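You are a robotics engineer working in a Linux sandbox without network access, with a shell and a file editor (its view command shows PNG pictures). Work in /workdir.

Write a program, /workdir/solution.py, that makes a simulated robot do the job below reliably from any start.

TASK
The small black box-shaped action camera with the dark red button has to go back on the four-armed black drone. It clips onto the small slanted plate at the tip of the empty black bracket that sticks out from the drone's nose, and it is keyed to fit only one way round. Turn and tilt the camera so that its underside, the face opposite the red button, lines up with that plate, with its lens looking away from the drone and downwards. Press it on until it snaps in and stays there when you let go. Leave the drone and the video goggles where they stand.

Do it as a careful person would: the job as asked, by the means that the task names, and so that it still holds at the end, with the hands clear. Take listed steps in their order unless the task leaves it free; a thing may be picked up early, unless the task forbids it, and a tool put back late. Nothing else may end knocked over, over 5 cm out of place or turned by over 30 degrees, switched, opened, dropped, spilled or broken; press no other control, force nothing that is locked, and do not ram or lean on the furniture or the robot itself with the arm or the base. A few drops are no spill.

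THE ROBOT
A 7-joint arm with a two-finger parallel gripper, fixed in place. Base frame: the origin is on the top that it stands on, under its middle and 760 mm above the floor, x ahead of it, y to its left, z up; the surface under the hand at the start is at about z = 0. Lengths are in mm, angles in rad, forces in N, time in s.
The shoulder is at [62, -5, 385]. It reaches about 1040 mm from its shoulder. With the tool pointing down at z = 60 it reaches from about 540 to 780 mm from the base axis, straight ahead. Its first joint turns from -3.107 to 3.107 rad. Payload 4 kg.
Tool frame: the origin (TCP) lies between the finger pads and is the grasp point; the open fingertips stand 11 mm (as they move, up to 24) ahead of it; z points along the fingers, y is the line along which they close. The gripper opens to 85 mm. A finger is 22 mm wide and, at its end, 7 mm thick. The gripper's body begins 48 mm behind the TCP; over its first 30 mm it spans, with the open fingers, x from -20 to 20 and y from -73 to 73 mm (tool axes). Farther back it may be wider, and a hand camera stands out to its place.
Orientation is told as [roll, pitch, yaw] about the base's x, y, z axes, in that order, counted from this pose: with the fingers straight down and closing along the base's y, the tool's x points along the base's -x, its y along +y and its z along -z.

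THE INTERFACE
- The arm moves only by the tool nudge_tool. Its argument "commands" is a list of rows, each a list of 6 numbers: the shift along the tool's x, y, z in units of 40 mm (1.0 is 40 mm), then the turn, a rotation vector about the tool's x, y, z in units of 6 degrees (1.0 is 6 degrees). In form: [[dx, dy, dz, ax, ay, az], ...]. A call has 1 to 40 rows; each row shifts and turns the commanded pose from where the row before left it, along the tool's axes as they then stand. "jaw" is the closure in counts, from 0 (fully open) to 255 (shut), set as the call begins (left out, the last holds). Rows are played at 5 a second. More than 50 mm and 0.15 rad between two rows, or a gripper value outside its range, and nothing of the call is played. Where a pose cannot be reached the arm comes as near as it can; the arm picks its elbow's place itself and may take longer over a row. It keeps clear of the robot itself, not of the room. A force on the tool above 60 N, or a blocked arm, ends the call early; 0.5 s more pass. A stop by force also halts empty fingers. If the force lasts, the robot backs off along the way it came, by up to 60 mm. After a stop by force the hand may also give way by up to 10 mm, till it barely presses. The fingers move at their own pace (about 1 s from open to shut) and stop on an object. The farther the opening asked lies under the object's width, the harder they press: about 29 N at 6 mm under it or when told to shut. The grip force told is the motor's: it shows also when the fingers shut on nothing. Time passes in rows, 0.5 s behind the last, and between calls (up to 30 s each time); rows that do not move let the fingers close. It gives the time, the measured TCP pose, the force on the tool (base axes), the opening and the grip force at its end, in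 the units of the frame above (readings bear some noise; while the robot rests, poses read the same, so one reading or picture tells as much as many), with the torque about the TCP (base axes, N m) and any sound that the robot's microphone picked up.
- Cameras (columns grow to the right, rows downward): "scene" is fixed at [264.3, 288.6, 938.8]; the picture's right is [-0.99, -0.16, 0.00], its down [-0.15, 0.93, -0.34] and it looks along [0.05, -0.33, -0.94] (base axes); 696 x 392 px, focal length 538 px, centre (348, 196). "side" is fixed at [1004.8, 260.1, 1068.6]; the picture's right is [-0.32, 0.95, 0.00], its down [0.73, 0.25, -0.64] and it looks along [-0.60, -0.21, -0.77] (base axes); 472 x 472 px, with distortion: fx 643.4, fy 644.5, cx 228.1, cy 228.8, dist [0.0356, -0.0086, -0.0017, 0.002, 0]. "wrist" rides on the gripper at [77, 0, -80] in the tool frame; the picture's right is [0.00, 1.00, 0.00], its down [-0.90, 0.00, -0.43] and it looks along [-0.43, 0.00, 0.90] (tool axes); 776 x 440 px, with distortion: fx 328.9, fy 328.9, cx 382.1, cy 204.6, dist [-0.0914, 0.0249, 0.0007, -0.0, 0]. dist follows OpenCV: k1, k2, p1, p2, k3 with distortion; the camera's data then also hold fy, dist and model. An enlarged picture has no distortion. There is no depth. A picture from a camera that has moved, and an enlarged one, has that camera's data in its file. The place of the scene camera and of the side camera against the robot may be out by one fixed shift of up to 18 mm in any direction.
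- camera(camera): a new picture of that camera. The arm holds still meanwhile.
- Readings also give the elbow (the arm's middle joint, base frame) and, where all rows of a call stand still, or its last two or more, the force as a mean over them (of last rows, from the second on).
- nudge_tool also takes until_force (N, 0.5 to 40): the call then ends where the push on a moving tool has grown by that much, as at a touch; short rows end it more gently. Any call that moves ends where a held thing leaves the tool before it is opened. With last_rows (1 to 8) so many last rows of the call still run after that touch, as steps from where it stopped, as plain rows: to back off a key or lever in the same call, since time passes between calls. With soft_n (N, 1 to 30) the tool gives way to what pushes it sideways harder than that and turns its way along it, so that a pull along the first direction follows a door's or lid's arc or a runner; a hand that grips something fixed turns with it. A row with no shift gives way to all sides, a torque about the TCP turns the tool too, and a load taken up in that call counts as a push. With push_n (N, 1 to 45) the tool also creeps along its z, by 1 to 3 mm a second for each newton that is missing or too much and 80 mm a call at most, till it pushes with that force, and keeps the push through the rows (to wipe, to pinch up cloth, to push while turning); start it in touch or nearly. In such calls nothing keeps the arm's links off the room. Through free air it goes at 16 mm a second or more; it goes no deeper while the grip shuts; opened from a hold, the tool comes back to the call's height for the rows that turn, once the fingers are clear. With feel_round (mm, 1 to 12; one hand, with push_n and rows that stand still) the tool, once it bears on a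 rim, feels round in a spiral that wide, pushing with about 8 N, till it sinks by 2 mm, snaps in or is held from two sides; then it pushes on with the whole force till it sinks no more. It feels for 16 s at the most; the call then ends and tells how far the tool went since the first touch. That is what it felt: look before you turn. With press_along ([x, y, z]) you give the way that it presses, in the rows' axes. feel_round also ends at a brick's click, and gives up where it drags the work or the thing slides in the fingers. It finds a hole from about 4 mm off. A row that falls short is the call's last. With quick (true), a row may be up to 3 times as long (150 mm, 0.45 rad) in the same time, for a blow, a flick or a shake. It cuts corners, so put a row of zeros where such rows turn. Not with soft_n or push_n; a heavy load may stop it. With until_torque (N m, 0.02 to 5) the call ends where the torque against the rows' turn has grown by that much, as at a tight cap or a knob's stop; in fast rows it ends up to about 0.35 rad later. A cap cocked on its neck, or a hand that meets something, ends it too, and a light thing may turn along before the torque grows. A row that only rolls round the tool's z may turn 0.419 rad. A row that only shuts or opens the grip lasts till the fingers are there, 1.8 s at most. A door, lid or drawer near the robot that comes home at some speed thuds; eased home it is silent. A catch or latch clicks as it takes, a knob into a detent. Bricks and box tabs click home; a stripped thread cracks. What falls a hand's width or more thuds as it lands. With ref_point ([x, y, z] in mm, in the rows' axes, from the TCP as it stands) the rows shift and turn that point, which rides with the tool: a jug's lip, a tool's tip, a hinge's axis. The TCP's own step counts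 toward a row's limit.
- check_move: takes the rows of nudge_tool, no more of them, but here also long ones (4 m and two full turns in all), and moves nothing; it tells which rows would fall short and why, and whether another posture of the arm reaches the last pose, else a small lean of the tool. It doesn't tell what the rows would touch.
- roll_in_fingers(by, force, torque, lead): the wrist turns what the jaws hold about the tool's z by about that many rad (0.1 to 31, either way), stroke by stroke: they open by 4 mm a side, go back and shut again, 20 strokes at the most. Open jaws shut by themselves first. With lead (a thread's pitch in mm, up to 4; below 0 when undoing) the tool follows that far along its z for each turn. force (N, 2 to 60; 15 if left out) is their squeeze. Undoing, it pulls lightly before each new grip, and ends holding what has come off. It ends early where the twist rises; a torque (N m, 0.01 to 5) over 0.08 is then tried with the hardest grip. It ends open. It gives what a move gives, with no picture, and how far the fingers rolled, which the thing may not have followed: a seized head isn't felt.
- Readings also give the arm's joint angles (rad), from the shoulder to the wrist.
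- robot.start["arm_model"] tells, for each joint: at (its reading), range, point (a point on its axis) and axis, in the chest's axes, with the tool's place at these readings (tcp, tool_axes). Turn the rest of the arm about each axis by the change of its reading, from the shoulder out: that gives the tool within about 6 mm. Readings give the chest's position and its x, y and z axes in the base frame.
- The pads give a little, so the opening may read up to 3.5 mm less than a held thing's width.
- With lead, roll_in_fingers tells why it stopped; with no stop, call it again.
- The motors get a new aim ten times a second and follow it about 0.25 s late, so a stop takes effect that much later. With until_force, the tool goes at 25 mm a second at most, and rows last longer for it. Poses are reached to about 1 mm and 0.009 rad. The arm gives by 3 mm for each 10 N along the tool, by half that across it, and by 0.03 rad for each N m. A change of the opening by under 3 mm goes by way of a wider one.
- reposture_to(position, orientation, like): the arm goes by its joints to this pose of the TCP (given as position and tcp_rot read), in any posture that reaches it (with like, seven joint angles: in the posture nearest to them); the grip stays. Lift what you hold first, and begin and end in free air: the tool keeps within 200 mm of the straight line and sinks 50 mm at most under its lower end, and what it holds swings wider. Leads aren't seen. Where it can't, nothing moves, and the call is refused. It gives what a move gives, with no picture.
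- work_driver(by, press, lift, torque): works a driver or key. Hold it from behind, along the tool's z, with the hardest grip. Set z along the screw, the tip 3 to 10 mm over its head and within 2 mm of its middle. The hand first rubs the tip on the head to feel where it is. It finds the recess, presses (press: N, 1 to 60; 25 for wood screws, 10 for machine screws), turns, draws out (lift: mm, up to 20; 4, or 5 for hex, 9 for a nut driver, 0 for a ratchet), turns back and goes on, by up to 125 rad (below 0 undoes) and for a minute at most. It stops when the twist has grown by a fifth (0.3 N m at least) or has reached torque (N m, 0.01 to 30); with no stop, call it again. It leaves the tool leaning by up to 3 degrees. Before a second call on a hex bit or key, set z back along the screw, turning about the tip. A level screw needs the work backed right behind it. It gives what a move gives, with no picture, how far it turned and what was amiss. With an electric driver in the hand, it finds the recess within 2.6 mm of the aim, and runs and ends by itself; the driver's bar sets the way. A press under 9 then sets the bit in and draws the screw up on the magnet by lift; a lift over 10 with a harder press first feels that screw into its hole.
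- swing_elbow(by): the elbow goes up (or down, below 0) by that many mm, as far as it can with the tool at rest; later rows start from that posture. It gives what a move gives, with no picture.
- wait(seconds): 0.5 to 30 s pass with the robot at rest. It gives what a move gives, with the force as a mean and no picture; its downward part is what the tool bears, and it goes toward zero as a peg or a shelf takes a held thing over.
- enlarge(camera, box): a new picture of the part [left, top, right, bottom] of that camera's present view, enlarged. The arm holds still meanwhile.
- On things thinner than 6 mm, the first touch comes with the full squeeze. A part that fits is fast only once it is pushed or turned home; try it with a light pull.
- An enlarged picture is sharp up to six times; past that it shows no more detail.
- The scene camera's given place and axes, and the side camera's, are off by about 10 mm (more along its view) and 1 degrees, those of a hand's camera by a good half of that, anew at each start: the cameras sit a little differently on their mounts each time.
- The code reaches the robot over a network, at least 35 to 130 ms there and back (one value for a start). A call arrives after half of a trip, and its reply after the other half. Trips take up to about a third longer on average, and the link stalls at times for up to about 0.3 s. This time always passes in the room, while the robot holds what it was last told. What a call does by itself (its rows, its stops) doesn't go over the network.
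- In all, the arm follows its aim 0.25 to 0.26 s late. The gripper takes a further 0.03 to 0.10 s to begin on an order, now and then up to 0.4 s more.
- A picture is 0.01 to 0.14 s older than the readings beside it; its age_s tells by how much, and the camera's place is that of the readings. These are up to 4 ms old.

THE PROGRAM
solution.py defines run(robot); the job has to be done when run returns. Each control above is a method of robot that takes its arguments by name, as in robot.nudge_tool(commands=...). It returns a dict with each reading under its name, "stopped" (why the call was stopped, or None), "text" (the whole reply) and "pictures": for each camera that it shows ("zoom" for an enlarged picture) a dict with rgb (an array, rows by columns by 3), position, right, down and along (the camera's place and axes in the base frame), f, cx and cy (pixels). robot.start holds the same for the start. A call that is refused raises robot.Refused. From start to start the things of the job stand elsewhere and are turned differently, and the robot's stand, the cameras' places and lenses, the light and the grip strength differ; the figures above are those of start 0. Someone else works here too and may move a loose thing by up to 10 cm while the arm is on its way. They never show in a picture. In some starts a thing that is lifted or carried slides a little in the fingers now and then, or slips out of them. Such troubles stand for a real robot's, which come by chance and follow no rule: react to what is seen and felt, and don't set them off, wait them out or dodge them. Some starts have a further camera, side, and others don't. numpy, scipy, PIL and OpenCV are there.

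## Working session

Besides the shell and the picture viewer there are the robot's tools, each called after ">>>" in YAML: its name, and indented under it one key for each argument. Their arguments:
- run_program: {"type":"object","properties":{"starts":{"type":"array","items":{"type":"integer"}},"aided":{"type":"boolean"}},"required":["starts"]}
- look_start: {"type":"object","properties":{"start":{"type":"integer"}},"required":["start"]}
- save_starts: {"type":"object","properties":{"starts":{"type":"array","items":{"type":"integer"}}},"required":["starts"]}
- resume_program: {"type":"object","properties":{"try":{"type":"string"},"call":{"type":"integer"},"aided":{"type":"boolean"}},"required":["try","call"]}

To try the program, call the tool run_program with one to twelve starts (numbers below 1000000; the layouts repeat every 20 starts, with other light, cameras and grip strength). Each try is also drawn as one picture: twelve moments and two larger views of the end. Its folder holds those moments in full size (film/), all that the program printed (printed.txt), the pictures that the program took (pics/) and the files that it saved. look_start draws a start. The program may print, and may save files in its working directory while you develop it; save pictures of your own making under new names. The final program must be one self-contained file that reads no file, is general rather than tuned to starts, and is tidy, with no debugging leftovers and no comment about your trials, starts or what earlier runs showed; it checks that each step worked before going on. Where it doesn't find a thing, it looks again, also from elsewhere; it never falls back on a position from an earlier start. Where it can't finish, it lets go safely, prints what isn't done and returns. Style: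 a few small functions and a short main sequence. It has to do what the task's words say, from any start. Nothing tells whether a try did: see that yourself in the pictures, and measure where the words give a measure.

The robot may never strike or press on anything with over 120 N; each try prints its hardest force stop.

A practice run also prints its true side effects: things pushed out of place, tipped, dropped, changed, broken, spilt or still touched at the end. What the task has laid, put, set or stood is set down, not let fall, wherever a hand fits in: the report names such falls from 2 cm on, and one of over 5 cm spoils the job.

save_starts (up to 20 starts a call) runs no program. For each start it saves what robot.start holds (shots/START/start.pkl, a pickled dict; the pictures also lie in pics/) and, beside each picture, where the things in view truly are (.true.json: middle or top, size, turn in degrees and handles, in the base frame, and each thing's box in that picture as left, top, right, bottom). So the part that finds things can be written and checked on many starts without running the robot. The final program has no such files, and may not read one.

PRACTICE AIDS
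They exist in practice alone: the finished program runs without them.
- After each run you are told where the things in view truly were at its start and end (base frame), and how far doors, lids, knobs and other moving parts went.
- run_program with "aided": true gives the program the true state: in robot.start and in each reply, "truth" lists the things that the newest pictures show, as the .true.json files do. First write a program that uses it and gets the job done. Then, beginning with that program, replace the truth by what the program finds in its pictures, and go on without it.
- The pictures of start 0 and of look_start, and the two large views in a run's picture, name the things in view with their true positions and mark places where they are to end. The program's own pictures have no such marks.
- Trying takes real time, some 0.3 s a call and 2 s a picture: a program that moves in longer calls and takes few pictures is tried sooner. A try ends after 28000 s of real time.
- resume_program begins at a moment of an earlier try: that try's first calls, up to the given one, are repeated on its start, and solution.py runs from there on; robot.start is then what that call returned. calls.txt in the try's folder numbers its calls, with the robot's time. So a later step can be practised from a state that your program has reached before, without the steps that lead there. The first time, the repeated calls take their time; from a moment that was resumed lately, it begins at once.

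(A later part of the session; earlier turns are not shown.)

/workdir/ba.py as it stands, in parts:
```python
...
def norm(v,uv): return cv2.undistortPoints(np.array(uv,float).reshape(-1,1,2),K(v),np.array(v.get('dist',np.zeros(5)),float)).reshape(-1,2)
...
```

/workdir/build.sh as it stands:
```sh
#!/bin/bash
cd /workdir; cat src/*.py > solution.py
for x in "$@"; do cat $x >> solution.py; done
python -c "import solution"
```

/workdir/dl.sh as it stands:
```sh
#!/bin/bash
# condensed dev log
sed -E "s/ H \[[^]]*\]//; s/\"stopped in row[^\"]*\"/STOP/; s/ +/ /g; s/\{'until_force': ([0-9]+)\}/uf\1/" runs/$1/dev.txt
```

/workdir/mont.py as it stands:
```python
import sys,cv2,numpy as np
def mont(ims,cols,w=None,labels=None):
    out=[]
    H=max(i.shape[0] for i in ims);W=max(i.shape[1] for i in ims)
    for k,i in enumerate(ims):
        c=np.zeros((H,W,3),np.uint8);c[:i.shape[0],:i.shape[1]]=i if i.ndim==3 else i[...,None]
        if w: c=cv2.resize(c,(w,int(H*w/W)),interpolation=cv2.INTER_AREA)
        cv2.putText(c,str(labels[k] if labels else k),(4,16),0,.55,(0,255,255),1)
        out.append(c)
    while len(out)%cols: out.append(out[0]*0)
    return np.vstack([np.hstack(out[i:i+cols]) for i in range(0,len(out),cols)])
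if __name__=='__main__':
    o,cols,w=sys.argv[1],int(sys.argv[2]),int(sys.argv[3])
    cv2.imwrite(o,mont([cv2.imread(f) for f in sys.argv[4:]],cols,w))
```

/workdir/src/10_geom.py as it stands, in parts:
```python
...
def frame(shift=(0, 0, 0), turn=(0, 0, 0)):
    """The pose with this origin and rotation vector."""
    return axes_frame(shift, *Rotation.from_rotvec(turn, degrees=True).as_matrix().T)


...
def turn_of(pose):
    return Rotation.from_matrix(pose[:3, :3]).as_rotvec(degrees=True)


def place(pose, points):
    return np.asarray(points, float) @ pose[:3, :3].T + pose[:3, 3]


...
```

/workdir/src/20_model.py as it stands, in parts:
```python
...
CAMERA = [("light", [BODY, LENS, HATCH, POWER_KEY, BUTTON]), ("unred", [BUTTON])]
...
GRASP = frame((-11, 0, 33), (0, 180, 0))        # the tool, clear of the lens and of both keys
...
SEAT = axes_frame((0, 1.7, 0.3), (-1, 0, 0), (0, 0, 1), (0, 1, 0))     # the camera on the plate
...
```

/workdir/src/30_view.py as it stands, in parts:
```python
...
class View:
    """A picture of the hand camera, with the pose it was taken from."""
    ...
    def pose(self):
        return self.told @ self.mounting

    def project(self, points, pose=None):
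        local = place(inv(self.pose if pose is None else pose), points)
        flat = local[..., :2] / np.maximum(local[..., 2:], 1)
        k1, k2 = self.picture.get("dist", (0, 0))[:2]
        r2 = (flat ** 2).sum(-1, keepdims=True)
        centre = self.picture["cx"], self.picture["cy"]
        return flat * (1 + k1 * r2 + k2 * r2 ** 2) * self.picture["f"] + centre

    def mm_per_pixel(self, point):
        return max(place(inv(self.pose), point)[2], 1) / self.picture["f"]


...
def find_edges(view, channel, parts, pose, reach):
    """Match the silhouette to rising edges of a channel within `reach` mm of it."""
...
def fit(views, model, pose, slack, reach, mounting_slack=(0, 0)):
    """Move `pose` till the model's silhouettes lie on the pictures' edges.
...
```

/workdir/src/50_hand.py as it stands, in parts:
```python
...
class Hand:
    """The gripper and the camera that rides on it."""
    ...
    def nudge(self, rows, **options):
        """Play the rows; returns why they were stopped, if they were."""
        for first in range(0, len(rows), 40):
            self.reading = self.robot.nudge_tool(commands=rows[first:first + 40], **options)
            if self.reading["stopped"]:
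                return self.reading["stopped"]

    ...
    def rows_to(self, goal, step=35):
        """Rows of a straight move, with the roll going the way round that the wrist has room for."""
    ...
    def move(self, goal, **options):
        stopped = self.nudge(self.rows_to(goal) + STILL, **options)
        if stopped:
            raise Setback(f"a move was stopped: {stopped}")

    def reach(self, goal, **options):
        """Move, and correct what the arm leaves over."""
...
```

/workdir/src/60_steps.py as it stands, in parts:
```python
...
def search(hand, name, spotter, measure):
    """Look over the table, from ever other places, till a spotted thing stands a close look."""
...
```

```bash
cd /workdir && for s in 24 25; do echo == $s; ./dl.sh 010_start$s | grep -vE "spot|uf8.* w 6[0-9]" | cut -c1-150 | awk 'NR>6'; done
```

```text
== 24
92.3 reach [288.1 177.8 73.1] [-0.8 -0.4 -0.2 0.1 0. 0.3] 5.3 [0.625, 0.737, -0.049, 2.374, 0.756, 0.056, 1.717]
98.5 reach [288.1 177.8 33.1] [ 0.2 0.5 0.3 0.1 0.2 -0.2] 6.2 [0.745, 0.873, 0.11, 2.365, 0.757, -0.115, 1.714]
102.3 best [14] [298.7 176.8 62.3 -0.1 -0.5 0.1] [[72, 94]]
102.3 held [ 0.2 -0.9 -1.1 -0.4 -0.6 -0. ] 30.8 27.0
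117.9 fit [15] [ 507.6 -103.5 144.5 -0.6 0.4 0.1] [[85, 63]]
125.1 reach [516.6 -56.5 145.3] [ 0.7 1.1 -0.7 0.1 0.1 -0.1] 5.0 [0.892, 1.541, 0.665, 1.398, 0.562, 1.326, -0.909]
125.1 best [16] [503.3 -88.9 145.1 1.3 127.7 126.3] [[50, 73]]
125.1 held [-2.5 -1.8 0.2 -0.7 -1.8 0. ] 30.8 26.9
136.1 best [17] [298.8 179. 62.5 -0. -0.3 -0. ] [[71, 88]]
136.1 held [ 0.1 -0.8 -1. -0.4 -0.5 0. ] 30.8 27.2
150.2 fit [18] [ 507.6 -103.8 144.5 -0.6 0.4 0.1] [[86, 63]]
157.0 reach [516.7 -56.3 145.1] [-0.5 0.1 -0.7 0.1 0.1 -0.1] 4.7 [0.887, 1.541, 0.653, 1.396, 0.571, 1.333, -0.916]
157.0 best [19] [502.3 -88.4 144. 2. 127.9 126.6] [[46, 59]]
157.0 held [-2.3 -1.7 -0.1 -0.6 -1.7 -0.4] 30.8 26.8
167.9 best [20] [300.9 175.2 62.7 -0.4 -0.5 0.3] [[71, 86]]
167.9 held [-0.1 -0.5 -1.2 -0.3 -0.5 -0. ] 30.8 26.8
180.1 fit [21] [ 507.5 -104.3 144.5 -0.6 0.4 0.1] [[87, 63]]
184.6 reach [516.8 -56.6 144.8] [ 0.3 -0. -0.3 0.1 -0.2 0.1] 2.4 [0.88, 1.545, 0.651, 1.386, 0.571, 1.342, -0.92]
184.6 best [22] [503.1 -89.1 143.7 2. 127.7 126.5] [[49, 65]]
184.6 held [-2.3 -1.5 -0. -0.4 -1.6 -0.4] 30.8 26.8
195.6 best [23] [297.4 178.7 63.8 -0.2 -0.2 -0. ] [[73, 86]]
195.6 held [-0.1 -0.7 -1.1 -0.3 -0.4 -0.1] 30.8 26.6
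208.7 fit [24] [ 507.3 -104. 144.5 -0.6 0.4 0.1] [[85, 63]]
215.6 reach [516.9 -56.4 145. ] [ 0.6 0. -0.1 -0.1 -0. -0.1] 4.8 [0.878, 1.543, 0.648, 1.386, 0.576, 1.346, -0.92]
215.6 best [25] [503.1 -89.3 144. 1.7 127.8 125.9] [[47, 65]]
215.6 held [-2.7 -1.6 0.2 -0.5 -1.8 0.1] 30.8 26.3
226.4 best [26] [299.2 174.4 61.6 -0.3 -0.4 0.1] [[72, 85]]
226.4 held [-0. -0.8 -1.2 -0.2 -0.6 0. ] 30.8 26.5
238.5 fit [27] [ 507.6 -103.3 144.5 -0.6 0.4 0.1] [[85, 63]]
245.7 reach [516.8 -56.5 145.1] [-0.1 0.1 -0.7 0.2 -0. -0.3] 5.0 [0.873, 1.534, 0.632, 1.393, 0.592, 1.347, -0.929]
245.7 best [28] [502.4 -89. 144. 1.8 127.6 126.4] [[49, 62]]
245.7 held [-2.7 -1.6 0.3 -0.5 -1.8 0.1] 30.8 26.6
259.9 nudge 13 uf4 [289.2, 179.3, 33.0] F [-0.3, 0.1, 1.6] w 30.8 [STOP]
285.3 fit [32] [301.1 178.7 -1. -0.6 -0.9 -0. ] [[99, 98]]
310.6 best [32, 33, 34, 35] [300.5 179. -0.1 -0.2 0.1 0.1] [[99, 100], [90, 95], [86, 98], [92, 92]]
335.6 best [39] [ 506.1 -105.5 146.9 0. 0. 0.2] [[74, 100]]
352.3 fit [39, 40, 41] [ 506. -105.3 144.2 -0.4 0.5 0.2] [[57, 93], [90, 100], [86, 80]]
352.3 best [39, 40, 41] [ 506. -113.6 146. -0.6 0.5 0.2] [[59], [80], [68]]
361.7 fit [42] [300.7 178.2 0.1 -0.2 0.1 0.2] [[93, 96]]
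387.9 nudge 6 {} [271.7, 159.6, 303.6] F [0.5, 0.1, -0.1] w 85.1 ['out of reach, approached as far as the arm can: row 4 (row 4: joint 4 at its end (1
387.9 short [ 273. 160.3 296.8 -163.6 -44.3 -36.8] [ 1.6 -0.1 -6.8 0.1 0.1 0.1] [0.035, -0.278, -0.517, 2.531, -0.3, 0.422, 0.209]
387.9 fit [46] [301. 178.9 -0.9 -0.5 -0.8 0.1] [[99, 98]]
411.3 best [46, 47, 48, 49] [300.6 178.8 0.2 -0.3 0.1 -0. ] [[97, 94], [92, 93], [83, 96], [89, 98]]
416.1 short [ 310.2 187.3 414.8 -160.7 -75.4 -7.6] [-1.8 -3.1 -5. -0. 0.1 0. ] [-0.339, -0.059, -0.89, 1.854, -0.08, 1.236, 0.347]
431.5 best [53] [ 506.2 -105.5 146.5 0. 0. -0.1] [[75, 100]]
441.8 short [538.8 -71. 350. 148.9 85.8 -19. ] [-3.3 4.9 -2.6 -0.1 -0. -0.1] [-0.077, 0.555, -0.101, 1.309, 0.272, 1.419, 0.974]
445.8 fit [53, 54, 55] [ 506.2 -105.5 144.8 -0.3 0.4 -0.1] [[77, 100], [90, 100], [79, 70]]
445.8 best [53, 54, 55] [ 506.2 -113.8 146.6 -0.1 0.4 -0.1] [[52], [80], [62]]
455.1 fit [56] [301.4 178.3 0.3 -0.3 0.1 -0.1] [[89, 98]]
459.2 reach [290.4 178.5 73.3] [-0.3 0.2 -0.2 0.2 -0. -0.1] 4.1 [0.625, 0.737, -0.049, 2.367, 0.707, 0.061, 1.773]
463.0 reach [290.4 178.5 33.3] [ 0.3 0.3 -0.1 -0. -0.1 0. ] 3.8 [0.738, 0.871, 0.106, 2.368, 0.703, -0.122, 1.77]
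466.8 best [57] [302.1 176.9 62. -0.1 0. -0.1] [[72, 92]]
466.8 held [-0.4 -0.1 -1.3 -0.1 0. -0. ] 30.7 26.8
479.1 fit [58] [ 507.1 -104.6 144.8 -0.3 0.4 0.1] [[85, 72]]
486.2 reach [517.6 -57.2 145. ] [-0. 0. -0.4 -0. -0.1 0.4] 5.0 [0.897, 1.564, 0.702, 1.375, 0.515, 1.333, -0.878]
486.2 best [59] [504.8 -88.6 144.6 1.1 127.1 126.7] [[51, 67]]
486.2 held [-1.3 -0.5 -1. -0.1 -0.7 -0.1] 30.7 27.0
489.4 nudge 10 uf8 [518.7, -71.1, 144.6] F [3.3, 0.7, -3.3] w 30.7 ['heard: snap', STOP]
500.8 fit [60] [ 506.3 -103.6 145.2 -0.1 -126.5 -128. ] [[66, 92]]
== 25
87.3 reach [339.3 178.6 73.8] [ 0.3 0. -0.4 0.1 0.2 0.3] 5.2 [0.524, 0.745, -0.052, 2.244, 0.204, 0.159, 2.382]
93.4 reach [339.3 178.6 33.8] [-1. -0.2 -0.7 -0.3 0.1 0. ] 6.1 [0.538, 0.866, -0.023, 2.238, 0.23, 0.04, 2.368]
97.1 best [14] [349.1 178.3 59.4 -0.4 2.8 0.9] [[68, 95]]
97.1 held [-0.2 0.2 0.8 0.2 2.6 -0.2] 30.8 29.0
112.7 fit [15] [ 558.4 -104.7 144.4 -0.3 0.6 0.5] [[82, 72]]
117.4 reach [568.2 -55.4 143.2] [-0.1 0.4 -0.1 -0.2 0. -0.1] 2.6 [0.93, 1.792, 1.143, 1.126, 0.096, 1.393, -0.485]
117.4 best [16] [ 559.2 -95. 144.7 5.8 -125.1 -122.5] [[60, 77]]
117.4 held [-1.3 0.1 5.8 0.2 8.2 -0.2] 30.8 28.9
128.2 best [17] [346. 179.4 57.6 -0.1 7.1 0.8] [[77, 85]]
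128.2 held [-0.2 0.4 2.3 0.2 6.8 -0.4] 30.8 29.2
142.9 fit [18] [ 558.5 -104.4 144.4 -0.3 0.6 0.5] [[82, 72]]
147.5 reach [568.5 -53.9 143. ] [ 0.4 -0.1 0. -0.3 0.1 -0.1] 2.3 [0.869, 1.801, 1.154, 1.014, 0.08, 1.511, -0.475]
147.5 best [19] [ 558.3 -92.9 144.1 2. -127.4 -124.2] [[63, 66]]
147.5 held [-0.4 0. 5.5 0.2 8.6 -0.2] 30.8 28.9
158.4 best [20] [341.7 179.5 50.5 -0.4 15.4 0.8] [[79, 78]]
158.4 held [-1.2 0.4 8.6 0.2 15.4 -0.3] 30.8 29.0
170.1 fit [21] [ 558.2 -105.1 144.4 -0.3 0.6 0.5] [[78, 81]]
175.2 reach [571.4 -48.2 142.8] [ 0.2 -0.3 0.3 -0. -0. -0.2] 2.6 [0.719, 1.805, 1.136, 0.749, 0.086, 1.775, -0.469]
175.2 best [22] [ 558.3 -94.4 143.7 4.1 -125.8 -123.3] [[61, 38]]
175.2 held [-1.6 0. 12.9 0.2 19.5 -0.3] 30.8 28.9
186.3 best [23] [328.8 178.9 40.4 -0.2 33.8 1. ] [[66, 42]]
186.3 held [ 0.7 -0. 19.9 0.2 33.6 -0.2] 30.8 28.5
192.7 nudge 13 uf4 [339.1, 178.6, 73.8] F [-0.3, -0.8, 0.5] w 30.8 [STOP]
215.8 fit [27] [324.8 178.1 0.6 -0.6 -0.5 1. ] [[97, 96]]
239.2 best [27, 28, 29, 30] [324.5 178.6 0.5 -0.1 -0. 0.8] [[99, 98], [96, 95], [87, 96], [91, 94]]
261.9 best [34] [ 557.7 -105.9 146.4 0. 0. 0.4] [[83, 100]]
276.8 fit [34, 35, 36] [ 557.4 -106. 144.4 -0.2 0.7 0.3] [[80, 93], [88, 100], [55, 80]]
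276.8 best [34, 35, 36] [ 557.5 -114.3 146.2 0.4 0.7 0.3] [[35], [76], [27]]
286.1 fit [37] [324.6 178.6 0.7 -0.1 -0. 0.7] [[96, 95]]
291.5 reach [313.6 178.5 73.7] [ 0.2 -0. -0.1 0.1 -0.1 -0.1] 5.4 [0.517, 0.745, -0.127, 2.314, 0.799, 0.124, 1.749]
297.6 reach [313.6 178.5 33.7] [-0.2 -0.1 0.3 0.1 -0.1 -0.1] 6.1 [0.649, 0.866, 0.051, 2.309, 0.82, -0.049, 1.719]
301.3 best [38] [324.4 178.7 61.9 -0.1 -0.3 0.7] [[72, 94]]
301.3 held [ 1. -0.2 -1.3 -0. -0.2 -0. ] 31.2 28.7
316.4 fit [39] [ 558.2 -104.6 144.4 -0.2 0.7 0.2] [[82, 72]]
323.4 reach [567.2 -57.5 145.2] [ 0.4 0.5 0.3 0. 0.1 -0.1] 4.8 [0.787, 1.56, 0.653, 1.21, 0.609, 1.412, -0.831]
323.4 best [40] [ 559.2 -94.6 144.9 6.1 -123.1 -124.1] [[61, 74]]
323.4 held [-1.2 -0.7 2.8 -0.1 5.8 0. ] 31.3 28.7
334.4 best [41] [319.3 177.3 52.5 -0.1 11.7 0.9] [[78, 87]]
334.4 held [-1.8 -0.3 6.8 0. 11.5 -0.2] 31.3 29.3
349.3 fit [42] [ 558.3 -104.5 144.4 -0.2 0.7 0.2] [[80, 72]]
356.0 reach [571.2 -49.9 145.3] [ 0.2 -0.1 0.1 -0.3 -0.1 -0.1] 4.6 [0.656, 1.634, 0.649, 0.878, 0.525, 1.714, -0.709]
356.0 best [43] [ 558.3 -92.9 144.5 5.4 -124.2 -124. ] [[36, 46]]
356.0 held [-3.5 -0.8 9.8 -0.2 16.8 0. ] 31.3 29.2
366.9 best [44] [307.2 177.6 40.2 -0.5 33.2 0.7] [[78, 46]]
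366.9 held [-3.2 -0.3 19. 0. 33.2 -0.2] 31.3 28.8
373.1 nudge 13 uf4 [314.0, 178.5, 72.3] F [-0.2, 0.2, -0.3] w 31.3 [STOP]
397.0 nudge 6 {} [272.9, 160.7, 301.7] F [-0.5, -0.2, 0.6] w 85.5 ['out of reach, approached as far as the arm can: row 4 (row 4: joint 4 at its end (
397.0 fit [48] [303.4 177.9 0.4 -0.6 -0.5 1.1] [[99, 98]]
420.1 best [48, 49, 50, 51] [303.2 178.2 0.2 -0.1 -0.1 0.7] [[99, 98], [97, 93], [89, 94], [91, 90]]
441.6 best [55] [ 557.9 -106.1 146.2 0. 0. 0. ] [[83, 100]]
455.7 fit [55, 56, 57] [ 557.6 -105.8 144. -0.4 0.4 0. ] [[78, 62], [89, 100], [85, 100]]
455.7 best [55, 56, 57] [ 557.6 -114. 145.9 -0.9 0.4 0.1] [[64], [77], [72]]
464.3 fit [58] [303. 177.9 0.4 -0.1 -0.1 0.7] [[97, 95]]
469.4 reach [292. 177.8 73.4] [ 0.5 0.5 -0.4 -0. 0.1 0.1] 5.1 [0.614, 0.735, -0.052, 2.372, 0.778, 0.052, 1.723]
473.1 reach [292. 177.8 33.4] [-0.4 -0.2 -0. -0. 0.1 0.1] 3.7 [0.738, 0.871, 0.115, 2.365, 0.771, -0.126, 1.723]
476.8 best [59] [302. 177.8 60.7 0. -0.6 0.9] [[68, 89]]
476.8 held [ 1. -0.3 -0.4 -0.1 -0.6 0.1] 30.7 28.7
488.5 fit [60] [ 558.4 -105.8 144. -0.4 0.4 0.1] [[82, 81]]
495.2 reach [567.5 -56.5 143.8] [ 0.3 0.6 0.3 0.2 -0.2 -0. ] 4.7 [0.791, 1.581, 0.665, 1.189, 0.6, 1.429, -0.829]
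495.2 best [61] [ 563.2 -91.9 144.4 5.9 -124.5 -123.2] [[29, 26]]
495.2 held [ 2.7 -0.4 1.1 -0.1 5.7 -0.1] 30.7 28.6
506.1 best [62] [296.8 176.1 53.4 -0.1 4.9 0.7] [[76, 98]]
506.1 held [ 3.5 -0.2 6.8 -0.1 5.2 -0. ] 30.7 28.5
518.4 fit [63] [ 558. -105.8 144. -0.4 0.4 0. ] [[78, 81]]
524.0 reach [565.6 -49. 143.6] [-0. 0.1 0.1 -0.3 0. 0.2] 3.4 [0.738, 1.611, 0.654, 1.045, 0.559, 1.576, -0.784]
524.0 best [64] [ 558.3 -94.5 144.1 3.8 -127. -124.2] [[63, 52]]
524.0 held [ 2.7 -0.6 11.7 -0.2 8.5 0.3] 30.7 29.0
534.9 best [65] [295.5 177.9 49.5 -0.1 8.8 0.6] [[83, 86]]
534.9 held [ 2.5 -0.5 10.7 -0.1 9. -0. ] 30.7 29.5
547.3 fit [66] [ 558.2 -105.3 144. -0.4 0.4 0. ] [[76, 72]]
550.7 reach [567.7 -45.1 143.8] [ 0.1 0.2 0.1 0.2 -0.1 0. ] 1.4 [0.689, 1.628, 0.648, 0.93, 0.536, 1.677, -0.738]
550.7 best [67] [556.8 -89. 144.3 6.2 125.2 124.1] [[31, 57]]
550.7 held [ 5. -0.2 11.4 0. 3.6 -0. ] 30.7 28.8
561.6 best [68] [289.6 176.7 41.6 -0.5 18.2 1. ] [[82, 74]]
561.6 held [ 2.2 -0.5 17.9 -0.1 18.2 0. ] 30.7 29.0
572.9 fit [69] [ 558.2 -105.7 144. -0.4 0.4 0.1] [[75, 72]]
579.9 reach [572. -38.4 143.7] [ 0.2 -0.3 0.8 -0.2 -0.1 -0.6] 4.7 [0.604, 1.745, 0.834, 0.609, 0.342, 1.922, -0.569]
579.9 best [70] [ 557.5 -91.6 143.6 -1.3 -128. -126. ] [[71, 44]]
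579.9 held [ 3. -0.7 19.5 -0.1 17.8 0.1] 30.7 28.6
583.0 nudge 10 uf8 [571.8, -53.2, 144.5] F [-0.2, 0.1, -0.8] w 30.7 ['heard: snap', STOP]
586.7 nudge 4 {} [571.3, 7.9, 143.0] F [0.0, 0.0, -0.1] w 48.5 ['out of reach, approached as far as the arm can: row 2 (row 2: joint 6 at its end (1 i
586.7 short [571.6 16.9 143.2 88.6 -14.2 -13.9] [ 2.5 -0.3 8.7 -0.2 0.2 -0.1] [0.651, 1.831, 1.147, 0.433, 0.063, 2.059, -0.466]
594.4 fit [71] [ 557.5 -103.8 144.7 -0.1 127.1 127.4] [[75, 79]]
```

```bash
cd /workdir && cat > dev.py <<'E'
import glob,pickle,numpy as np,cv2,time
np.set_printoptions(precision=1,suppress=True,linewidth=170)
for f in sorted(glob.glob('/workdir/src/*.py')): exec(compile(open(f).read(),f,'exec'))
from mont import mont
def load(run,idx=None):
    L=pickle.load(open(f'/workdir/runs/{run}/log.pkl','rb'));V={}
    for k,(p,t,m,r) in enumerate(L):
        if idx is None or k in idx: v=View(p,t,m);v.last=r;v.name=f'{run} {k}';V[k]=v
    return V
def vec(T): return np.r_[T[:3,3],turn_of(T)]
def bright(v,g=.5): return (255*(v.picture['rgb'][...,::-1]/255.)**g).astype(np.uint8).copy()
def draw(v,model,pose,g=.6):
    im=bright(v,g)
    for ch,parts in model:
        p,n,e,f=find_edges(v,ch,parts,pose,.8);uv=v.project(place(pose,p))
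        ok=f&(np.linalg.norm(uv-e,axis=1)*v.mm_per_pixel(pose[:3,3])<.5)
        for q,o in zip(uv,ok): cv2.circle(im,tuple((q*16).astype(int)),16,(0,255,0) if o else (0,0,255),-1,cv2.LINE_AA,4)
    return im
E
python -c "
from dev import *
ims=[];lab=[]
for s,idx in((24,[14,16]),(27,[16]),(22,[16]),(25,[43,61,67,70,44]),(26,[16,19,20])):
    for k,v in load(f'010_start{s}',idx).items(): ims.append(bright(v)[:,230:550]);lab.append(f'{s} {k}')
cv2.imwrite('view/a.png',mont(ims,6,270,lab))
"
```

```text
(no output)
```

View /workdir/view/a.png

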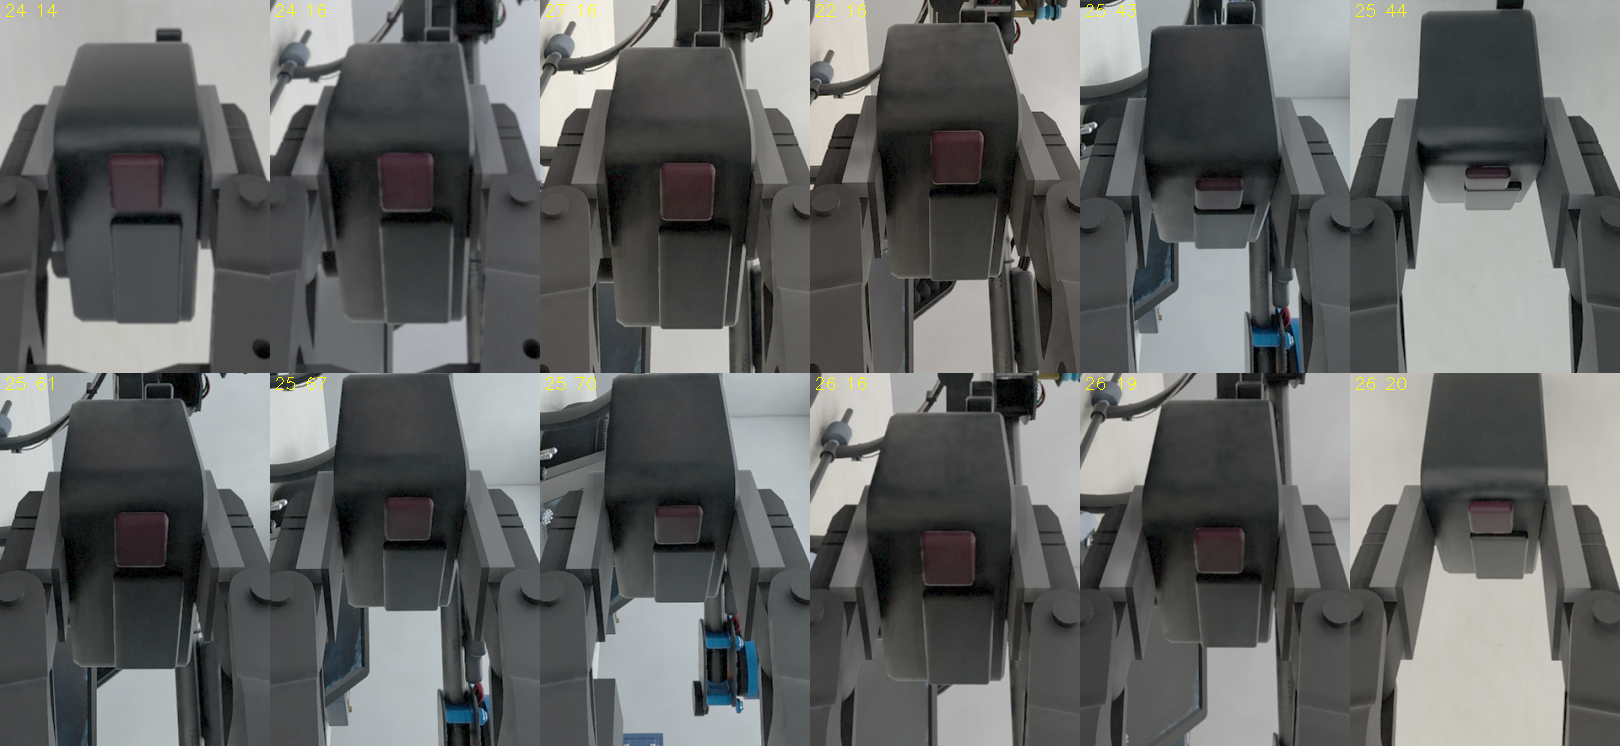

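```bash
cd /workdir && tail -16 runs/009_start21/calls.txt | cut -c1-150; cat > tol.py <<'E'

def run(robot):
    hand=Hand.__new__(Hand);hand.robot=robot;hand.reading=robot.start
    plate=frame((557.2,-105.8,144.4));grip=frame((0,.5,-.6))@inv(GRASP)
    for off in TESTS:
        def tool_at(gap): return plate@frame((off[0],gap,off[1]))@frame(turn=off[2:])@SEAT@inv(grip)
        hand.reach(tool_at(15));e=(inv(tool_at(15))@hand.pose)[:2,3].round(1)
        hand.nudge(hand.rows_to(tool_at(-3),step=2),until_force=5)
        r=hand.reading;print(off,e,r['position'],r['wrist_force'],'snap' in r['text'])
        if 'snap' in r['text']: break
        hand.move(tool_at(20))
TESTS=[(x,0,0,0,0) for x in (7,6,5,4,3,2,1)]
E
./build.sh tol.py
```

```text
53 103.3 s nudge_tool
54 109.2 s nudge_tool
55 109.3 s enlarge
56 111.6 s nudge_tool
57 112.9 s nudge_tool
58 114.1 s nudge_tool
59 115.3 s nudge_tool
60 116.6 s nudge_tool
61 116.7 s enlarge
62 119.9 s nudge_tool
63 122.1 s nudge_tool
64 123.7 s nudge_tool
65 126.0 s nudge_tool
66 129.8 s nudge_tool
67 131.5 s nudge_tool
68 131.6 s enlarge
```

>>> resume_program:
  try: "009_start21"
  call: 60

```text
start 21: the program ran to its end; ended at 161 s after 30 calls; force stops 0; side effects: action camera is still touched; picture: runs/011_start21/film.png
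truly, at the start (base frame, mm): camera tilt mount middle [557.0, -110.0, 145.0], turned to -0.0 degrees (shut 0.0, open 45.0); drone bind button middle [506.0, -272.0, 204.0], slid to -0.0 (shut 0.0, open 1.0); front right motor middle [327.0, -87.0, 210.0], turned to -0.0 degrees (shut 0.0, open 360.0); quadcopter drone middle [553.0, -323.0, 134.0], turned 180.0 degrees; outer telemetry antenna middle [498.0, -443.0, 212.0], turned to 0.0 degrees (shut 0.0, open 90.0); transmitter arm switch middle [410.0, -208.0, 60.0], turned to -22.0 degrees (shut -22.0, open 22.0); inner telemetry antenna middle [519.0, -442.0, 212.0], turned to 0.0 degrees (shut 0.0, open 90.0); transmitter mode switch middle [421.0, -194.0, 61.0], turned to -22.0 degrees (shut -22.0, open 22.0); transmitter volume knob middle [399.0, -196.0, 56.0], turned to 0.0 degrees (shut 0.0, open 240.0); throttle stick middle [430.0, -142.0, 68.0], turned to -25.0 degrees (shut -25.0, open 25.0); yaw gimbal middle [427.0, -151.0, 52.0], turned to 0.0 degrees (shut 0.0, open 25.0); transmitter backlight switch middle [303.0, -161.0, 60.0], turned to -22.0 degrees (shut -22.0, open 22.0); pitch stick middle [314.0, -117.0, 70.0], turned to 0.0 degrees (shut 0.0, open 25.0); transmitter calibrate button middle [407.0, -94.0, 57.0], slid to -0.0 (shut 0.0, open 1.0); transmitter beeper button middle [393.0, -90.0, 57.0], slid to -0.0 (shut 0.0, open 1.0); transmitter bind button middle [380.0, -86.0, 57.0], slid to -0.0 (shut 0.0, open 1.0)
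truly, at the end (base frame, mm): camera tilt mount middle [557.0, -110.0, 145.0], turned to 0.0 degrees (shut 0.0, open 45.0); camera record button middle [577.0, -59.0, 146.0], slid to -0.0 (shut 0.0, open 1.0); action camera middle [557.0, -81.0, 142.0], turned 180.0 degrees; camera power button middle [523.0, -81.0, 146.0], slid to -0.0 (shut 0.0, open 1.0); video goggles middle [615.0, -107.0, 43.0], turned -170.0 degrees; goggles band down button middle [595.0, -178.0, 83.0], slid to -0.0 (shut 0.0, open 1.0); goggles channel down button middle [580.0, -181.0, 83.0], slid to -0.0 (shut 0.0, open 1.0); goggles top strap middle [602.0, -3.0, 41.0]; goggles menu button middle [614.0, -175.0, 83.0], slid to -0.0 (shut 0.0, open 1.0); goggles band up button middle [626.0, -173.0, 83.0], slid to -0.0 (shut 0.0, open 1.0); goggles channel up button middle [637.0, -170.0, 83.0], slid to -0.0 (shut 0.0, open 1.0); goggles power button middle [649.0, -168.0, 83.0], slid to -0.0 (shut 0.0, open 1.0); goggles antenna middle [671.0, -168.0, 125.0], turned -170.0 degrees; goggles search button middle [682.0, -161.0, 83.0], slid to -0.0 (shut 0.0, open 1.0); second goggles side strap middle [511.0, 2.0, 17.0]; throttle stick middle [430.0, -142.0, 68.0], turned to -25.0 degrees (shut -25.0, open 25.0)
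truly, parts that move: camera tilt mount turns from 0 (shut) to 45 (open) degrees: -0 at the start, -0 to -0 on the way, 0 at the end; drone bind button slides from 0 (shut) to 1 (open) mm: -0 at the start, -0 to -0 on the way, -0 at the end; front right motor turns from 0 (shut) to 360 (open) degrees: -0 at the start, -0 to -0 on the way, -0 at the end; outer telemetry antenna turns from 0 (shut) to 90 (open) degrees: 0 at the start, 0 to 0 on the way, 0 at the end; transmitter arm switch turns from -22 (shut) to 22 (open) degrees: -22 at the start, -22 to -22 on the way, -22 at the end; inner telemetry antenna turns from 0 (shut) to 90 (open) degrees: 0 at the start, 0 to 0 on the way, 0 at the end; transmitter mode switch turns from -22 (shut) to 22 (open) degrees: -22 at the start, -22 to -22 on the way, -22 at the end; transmitter volume knob turns from 0 (shut) to 240 (open) degrees: 0 at the start, 0 to 0 on the way, 0 at the end
(7, 0, 0, 0, 0) [-0.6 -0.2] [576.2, -72.0, 144.3] [-1.6, 5.1, -1.6] False
(6, 0, 0, 0, 0) [-0.2  0.1] [574.4, -71.8, 144.1] [-0.5, 0.0, -0.9] False
(5, 0, 0, 0, 0) [ 0.4 -0.3] [574.0, -72.0, 143.8] [-0.8, 3.5, -2.9] False
(4, 0, 0, 0, 0) [ 0.1 -0.2] [572.5, -71.8, 143.8] [0.0, 3.5, -0.9] False
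(3, 0, 0, 0, 0) [ 0.2 -0. ] [571.1, -71.9, 143.8] [-0.8, 2.6, -1.7] False
(2, 0, 0, 0, 0) [ 0.2 -0.1] [568.1, -70.7, 144.5] [-3.8, 2.7, -0.5] True
```

```bash
cd /workdir && sed -i 's/^TESTS=.*/TESTS=[(-.5,0,0,0,a) for a in (18,15,13,11,9,7,5,3)]/' tol.py && ./build.sh tol.py
```

```text
(no output)
```

>>> resume_program:
  try: "009_start21"
  call: 60

```text
start 21: the program ran to its end; ended at 175 s after 40 calls; force stops 0; side effects: action camera is still touched; picture: runs/012_start21/film.png
truly, at the start (base frame, mm): camera tilt mount middle [557.0, -110.0, 145.0], turned to -0.0 degrees (shut 0.0, open 45.0); drone bind button middle [506.0, -272.0, 204.0], slid to -0.0 (shut 0.0, open 1.0); front right motor middle [327.0, -87.0, 210.0], turned to -0.0 degrees (shut 0.0, open 360.0); quadcopter drone middle [553.0, -323.0, 134.0], turned 180.0 degrees; outer telemetry antenna middle [498.0, -443.0, 212.0], turned to 0.0 degrees (shut 0.0, open 90.0); transmitter arm switch middle [410.0, -208.0, 60.0], turned to -22.0 degrees (shut -22.0, open 22.0); inner telemetry antenna middle [519.0, -442.0, 212.0], turned to 0.0 degrees (shut 0.0, open 90.0); transmitter mode switch middle [421.0, -194.0, 61.0], turned to -22.0 degrees (shut -22.0, open 22.0); transmitter volume knob middle [399.0, -196.0, 56.0], turned to 0.0 degrees (shut 0.0, open 240.0); throttle stick middle [430.0, -142.0, 68.0], turned to -25.0 degrees (shut -25.0, open 25.0); yaw gimbal middle [427.0, -151.0, 52.0], turned to 0.0 degrees (shut 0.0, open 25.0); transmitter backlight switch middle [303.0, -161.0, 60.0], turned to -22.0 degrees (shut -22.0, open 22.0); pitch stick middle [314.0, -117.0, 70.0], turned to 0.0 degrees (shut 0.0, open 25.0); transmitter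 calibrate button middle [407.0, -94.0, 57.0], slid to -0.0 (shut 0.0, open 1.0); transmitter beeper button middle [393.0, -90.0, 57.0], slid to -0.0 (shut 0.0, open 1.0); transmitter bind button middle [380.0, -86.0, 57.0], slid to -0.0 (shut 0.0, open 1.0)
truly, at the end (base frame, mm): camera tilt mount middle [557.0, -110.0, 145.0], turned to 0.0 degrees (shut 0.0, open 45.0); action camera middle [556.0, -81.0, 142.0], turned -178.0 degrees; camera record button middle [575.0, -58.0, 146.0], slid to -0.0 (shut 0.0, open 1.0); video goggles middle [615.0, -107.0, 43.0], turned -170.0 degrees; goggles channel down button middle [580.0, -181.0, 83.0], slid to -0.0 (shut 0.0, open 1.0); goggles band down button middle [595.0, -178.0, 83.0], slid to -0.0 (shut 0.0, open 1.0); goggles top strap middle [602.0, -3.0, 41.0]; goggles menu button middle [614.0, -175.0, 83.0], slid to -0.0 (shut 0.0, open 1.0); goggles band up button middle [626.0, -173.0, 83.0], slid to -0.0 (shut 0.0, open 1.0); goggles channel up button middle [637.0, -170.0, 83.0], slid to -0.0 (shut 0.0, open 1.0); goggles power button middle [649.0, -168.0, 83.0], slid to -0.0 (shut 0.0, open 1.0); goggles antenna middle [671.0, -168.0, 125.0], turned -170.0 degrees; second goggles side strap middle [511.0, 2.0, 17.0]; goggles search button middle [682.0, -161.0, 83.0], slid to -0.0 (shut 0.0, open 1.0); throttle stick middle [430.0, -142.0, 68.0], turned to -25.0 degrees (shut -25.0, open 25.0); transmitter calibrate button middle [407.0, -94.0, 57.0], slid to -0.0 (shut 0.0, open 1.0)
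truly, parts that move: camera tilt mount turns from 0 (shut) to 45 (open) degrees: -0 at the start, -0 to -0 on the way, 0 at the end; drone bind button slides from 0 (shut) to 1 (open) mm: -0 at the start, -0 to -0 on the way, -0 at the end; front right motor turns from 0 (shut) to 360 (open) degrees: -0 at the start, -0 to -0 on the way, -0 at the end; outer telemetry antenna turns from 0 (shut) to 90 (open) degrees: 0 at the start, 0 to 0 on the way, 0 at the end; transmitter arm switch turns from -22 (shut) to 22 (open) degrees: -22 at the start, -22 to -22 on the way, -22 at the end; inner telemetry antenna turns from 0 (shut) to 90 (open) degrees: 0 at the start, 0 to 0 on the way, 0 at the end; transmitter mode switch turns from -22 (shut) to 22 (open) degrees: -22 at the start, -22 to -22 on the way, -22 at the end; transmitter volume knob turns from 0 (shut) to 240 (open) degrees: 0 at the start, 0 to 0 on the way, 0 at the end
(-0.5, 0, 0, 0, 18) [-0.1 -0.1] [557.2, -66.4, 144.7] [-0.2, 0.9, -1.0] False
(-0.5, 0, 0, 0, 15) [ 0.3 -0.7] [558.6, -67.3, 144.2] [0.2, 0.2, -1.0] False
(-0.5, 0, 0, 0, 13) [0.4 0.4] [558.9, -68.0, 144.1] [-0.4, 0.5, -0.2] False
(-0.5, 0, 0, 0, 11) [-0.3  0.2] [561.2, -68.2, 143.9] [0.2, 0.6, -0.8] False
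(-0.5, 0, 0, 0, 9) [ 0.3 -0.1] [562.6, -69.0, 144.0] [-0.4, 0.4, -0.2] False
(-0.5, 0, 0, 0, 7) [-0.3 -0.3] [563.6, -69.3, 143.9] [0.1, 0.7, -1.2] False
(-0.5, 0, 0, 0, 5) [0.1 0.4] [566.0, -70.3, 144.6] [3.0, 0.4, -1.7] True
```

```bash
cd /workdir && cat > t7.py <<'E'
from dev import *
import dev,re
pairs=[]
for run in sorted(glob.glob('runs/009_*')+glob.glob('runs/010_*')):
    L=open(run+'/dev.txt').read().split('\n');last=None
    for a,b in zip(L,L[1:]):
        if ' held ' in b:
            n=int(re.search(r'best \[(\d+)\]',a).group(1));h=np.array(re.search(r'\[(.*)\]',b).group(1).split(),float)
            z=float(re.search(r'\] \[([^\]]*)\]',a).group(1).split()[2])
            if z<100: last=(n,h)
            elif abs(h[2]-last[1][2])<2.2 and abs(h[4]-last[1][4])<2.2: pairs.append((run[5:],last[0],n,last[1]))
data=[]
for run,a,b,h in pairs:
    V=load(run,(a,b));data.append((run,V[a],V[b],frame(h[:3],h[3:])@inv(GRASP)))
def ev(tag,model=None,slack=(6,.7,6,.5,10,.5),reach=5):
    E=[]
    for run,a,b,g in data:
        ga,gb=(inv(v.tool)@fit([v],model or CAMERA,v.tool@g,slack,reach).pose for v in (a,b))
        E.append(np.r_[vec(inv(g)@ga)[[0,2,4]],vec(inv(ga)@gb)[[0,2,4]]])
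    E=np.array(E);print(tag,'clean shift',E[:,:3].mean(0),E[:,:3].std(0),'| standoff x',E[:,3],'ry',E[:,5].mean().round(1),E[:,5].std().round(1))
if __name__=='__main__':
    print([(d[0][-2:]) for d in data])
    ev('base')
    o=dev.outline
    for lim,which in((.7,'body'),(.7,'all')):
        def outline(view,parts,pose):
            p,n=o(view,parts,pose);k=(np.abs(n[:,1])>lim)|(len(parts)==1 and which=='body');return p[k],n[k]
        dev.outline=outline;ev(f'horiz {which}')
    dev.outline=o
    ims=[]
    for i in (2,3,10,12):
        run,a,b,g=data[i]
        for v in(a,b): ims.append(draw(v,CAMERA,v.tool@g,.5)[20:420,270:510])
    cv2.imwrite('view/a.png',cv2.resize(mont(ims,4),None,fx=1.4,fy=1.4))
E
python t7.py
```

```text
['21', '22', '23', '24', '24', '24', '24', '24', '24', '25', '26', '27', '27', '27', '29', '30']
base clean shift [-0. -0.  0.] [0.1 0.  0.1] | standoff x [1.9 0.7 2.9 3.3 3.1 2.9 3.3 3.4 1.4 0.  1.6 2.7 2.2 2.3 2.1 1.7] ry -0.8 0.4
horiz body clean shift [ 0.   0.  -0.1] [0.1 0.1 0.1] | standoff x [ 0.8  0.1  1.6  1.2  1.1  1.1  1.3  1.4  0.9 -1.   0.2  1.   1.1  1.1  1.1 -0.1] ry -0.4 0.2
horiz all clean shift [ 0.   0.1 -0.1] [0.1 0.1 0.1] | standoff x [ 0.8 -0.1  1.6  1.3  1.   1.2  1.3  1.4  0.9 -1.  -0.2  1.1  0.6  0.7  1.2  0. ] ry -0.3 0.2
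```

View /workdir/view/a.png

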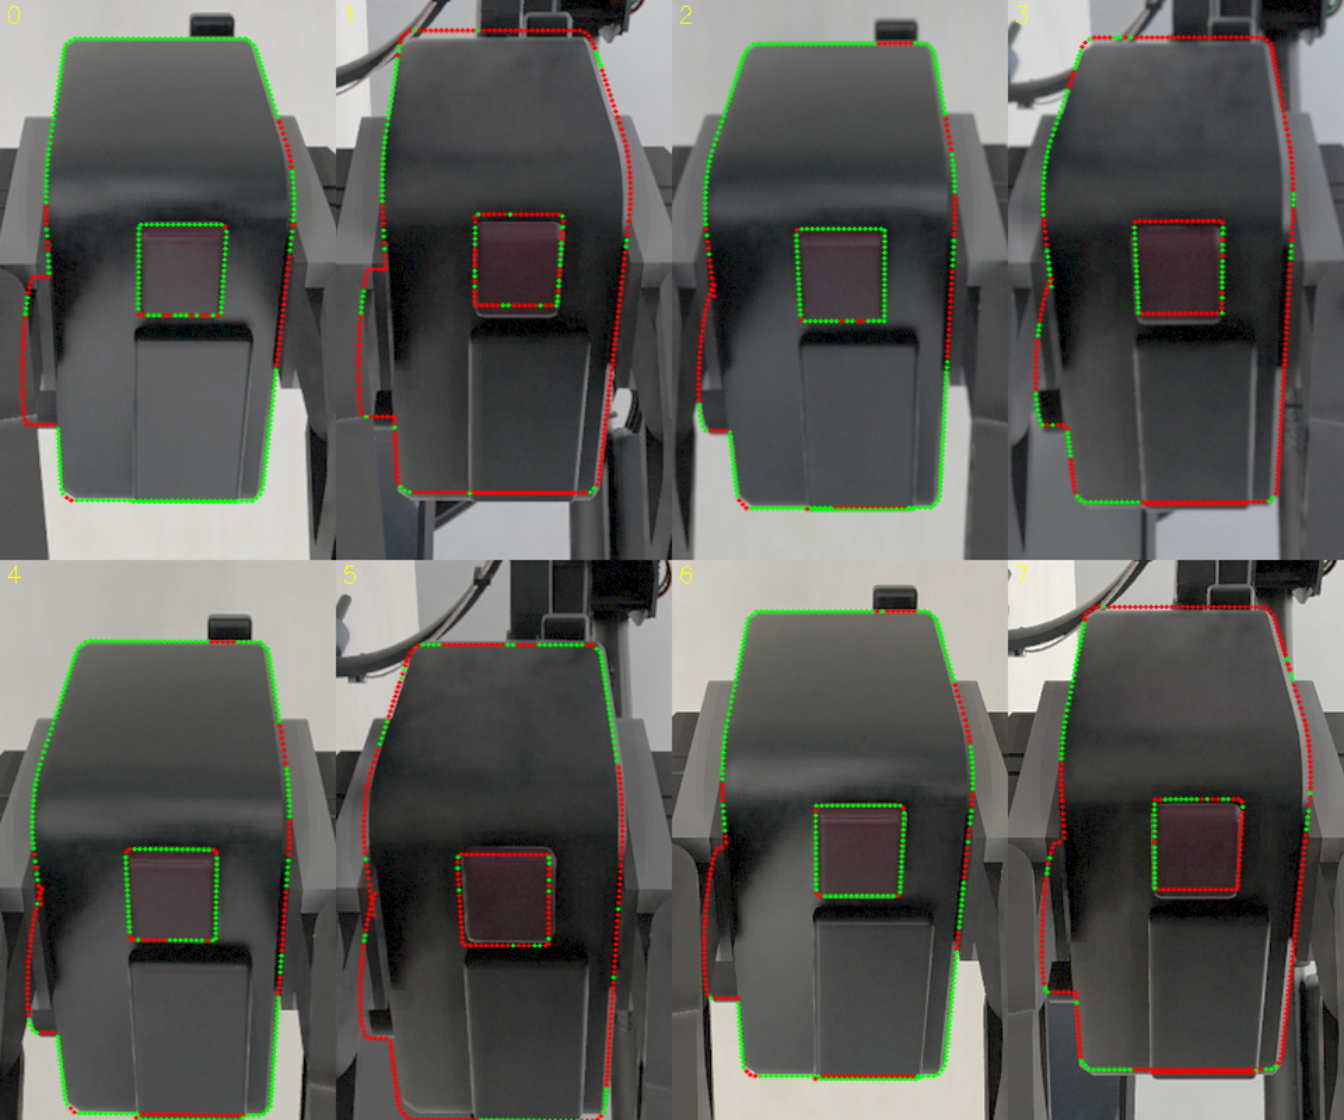

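```bash
cd /workdir && python -c "
from dev import *
np.set_printoptions(precision=2)
for run in ('010_start23','010_start27'):
    V=load(run);E=[inv(v.tool)@v.told for v in V.values()]
    d=pickle.load(open('shots/%d/start.pkl'%(int(run[-2:])-20),'rb'))
    for k,e in enumerate(E[:18]): print(k,vec(e@inv(E[0])),V[k].picture['age_s'],end=' | ' if k%2==0 else '\n')
"
```

```text
0 [ 0.  0.  0. -0. -0. -0.] 0.021 | 1 [-0.05  0.29 -0.2   0.02 -0.05 -0.05] 0.038
2 [ 0.09 -0.25 -0.14  0.08 -0.02 -0.01] 0.029 | 3 [ 0.25 -0.19 -0.02  0.01 -0.05  0.01] 0.017
4 [ 0.3   0.56  0.12  0.09 -0.02 -0.02] 0.031 | 5 [ 0.76 -0.39 -0.05  0.03 -0.02 -0.04] 0.027
6 [ 0.02 -0.58  0.37  0.07 -0.03 -0.05] 0.029 | 7 [ 0.19  0.14 -0.34  0.03 -0.04 -0.06] 0.023
8 [ 0.2  -0.06 -0.14  0.08 -0.03 -0.1 ] 0.031 | 9 [-0.14 -0.06 -0.09  0.13 -0.04 -0.03] 0.046
10 [ 0.3   0.22 -0.03  0.09 -0.02  0.02] 0.023 | 11 [ 0.42 -0.37  0.28  0.09  0.01 -0.04] 0.042
12 [ 0.7  -0.32  0.18  0.09 -0.02 -0.1 ] 0.046 | 13 [ 1.39 -0.2   0.22  0.1  -0.   -0.06] 0.028
14 [ 1.37  0.03  0.3   0.1  -0.02 -0.08] 0.02 | 15 [ 0.08 -0.24  0.2   0.1  -0.04 -0.09] 0.038
16 [ 0.1  -0.02 -0.14  0.11 -0.1  -0.08] 0.015 | 17 [ 0.53 -0.47  0.23  0.12 -0.05 -0.01] 0.032
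0 [ 0.  0. -0.  0. -0.  0.] 0.051 | 1 [0.15 0.21 0.01 0.05 0.03 0.06] 0.023
2 [-0.02  0.05  0.41  0.13 -0.04  0.  ] 0.026 | 3 [-0.15 -0.24  0.58  0.09 -0.01  0.02] 0.043
4 [-0.07  0.06  0.04  0.12  0.05  0.04] 0.037 | 5 [ 0.69 -0.08  0.05  0.25  0.02  0.06] 0.027
6 [ 0.28 -0.37  0.02  0.13 -0.06  0.11] 0.036 | 7 [-0.19  0.03 -0.32  0.14  0.04 -0.04] 0.027
8 [ 0.25 -0.12  0.02  0.09 -0.03  0.01] 0.053 | 9 [ 0.15 -0.33 -0.01  0.05 -0.07  0.07] 0.028
10 [-0.01 -0.44  0.2   0.08  0.07  0.  ] 0.051 | 11 [ 0.31 -0.3  -0.33  0.25 -0.05  0.08] 0.034
12 [ 0.65 -0.3  -0.24  0.2   0.01 -0.02] 0.028 | 13 [0.8  1.04 0.05 0.27 0.06 0.1 ] 0.046
14 [0.68 0.72 0.62 0.21 0.01 0.06] 0.051 | 15 [-0.21 -0.22 -0.36  0.05 -0.06 -0.03] 0.03
16 [-0.25  0.19 -0.64  0.15 -0.12 -0.07] 0.025 | 17 [0.4  0.59 0.23 0.19 0.06 0.08] 0.026
```

```bash
cd /workdir && awk '$1>=352 && $1<=390' runs/010_start24/dev.txt | cut -c1-330; awk '$2>=352 && $2<=380' runs/010_start24/calls.txt | tr '\n' ';'; python -c "
from dev import *
for k,v in load('010_start24',(13,41,42,43,56)).items(): print(k,vec(v.tool),v.last['joint angles'])"
```

```text
352.3 fit [39, 40, 41] [ 506.  -105.3  144.2   -0.4    0.5    0.2] H [ 3.6  2.2 -5.6  0.3  0.4  0.3] [[57, 93], [90, 100], [86, 80]]
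352.3 best [39, 40, 41] [ 506.  -113.6  146.    -0.6    0.5    0.2] H [ 3.6  2.2 -5.6  0.3  0.4  0.3] [[59], [80], [68]]
361.7 fit [42] [300.7 178.2   0.1  -0.2   0.1   0.2] H [ 3.6  2.2 -5.6  0.3  0.4  0.3] [[93, 96]]
384.3 spot [[304.0, 178.0, 0.0], [362.0, -394.0, 0.0], [536.0, 44.0, 0.0], [420.0, -94.0, 0.0]]
387.9 nudge 6 {} [271.7, 159.6, 303.6] F [0.5, 0.1, -0.1] w 85.1 ['out of reach, approached as far as the arm can: row 4 (row 4: joint 4 at its end (1 is at the shoulder); short by 7.0 mm and 0.0 rad)']
387.9 short [ 273.   160.3  296.8 -163.6  -44.3  -36.8] [ 1.6 -0.1 -6.8  0.1  0.1  0.1] [0.035, -0.278, -0.517, 2.531, -0.3, 0.422, 0.209]
387.9 fit [46] [301.  178.9  -0.9  -0.5  -0.8   0.1] H [ 3.6  2.2 -5.6  0.3  0.4  0.3] [[99, 98]]
163 352.3 s nudge_tool;164 352.4 s enlarge;165 355.7 s nudge_tool;166 359.3 s nudge_tool;167 361.7 s nudge_tool;168 361.8 s enlarge;169 363.5 s nudge_tool;170 364.7 s nudge_tool;171 365.9 s nudge_tool;172 367.0 s nudge_tool;173 368.6 s nudge_tool;174 370.8 s nudge_tool;175 373.4 s nudge_tool;176 379.6 s nudge_tool;177 379.7 s camera;13 [ 285.3  177.5  108.8    0.2 -179.7    0.4] [0.496, 0.63, -0.223, 2.372, 0.7, 0.206, 1.775]
41 [504.  -37.4 220.7 102.3 102.4 -40. ] [0.298, 0.744, -0.108, 1.74, 0.836, 1.171, 0.639]
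42 [ 284.9  179.1  108.2    0.4 -179.7    0.2] [0.51, 0.63, -0.208, 2.372, 0.665, 0.195, 1.812]
43 [ 396.6 -179.9  416.4  166.5  -37.1   37.8] [-0.424, -0.115, 0.094, 2.033, -0.04, 0.778, 0.101]
56 [ 284.4  179.6  110.     0.  -179.7    0.2] [0.508, 0.625, -0.215, 2.372, 0.651, 0.202, 1.817]
```

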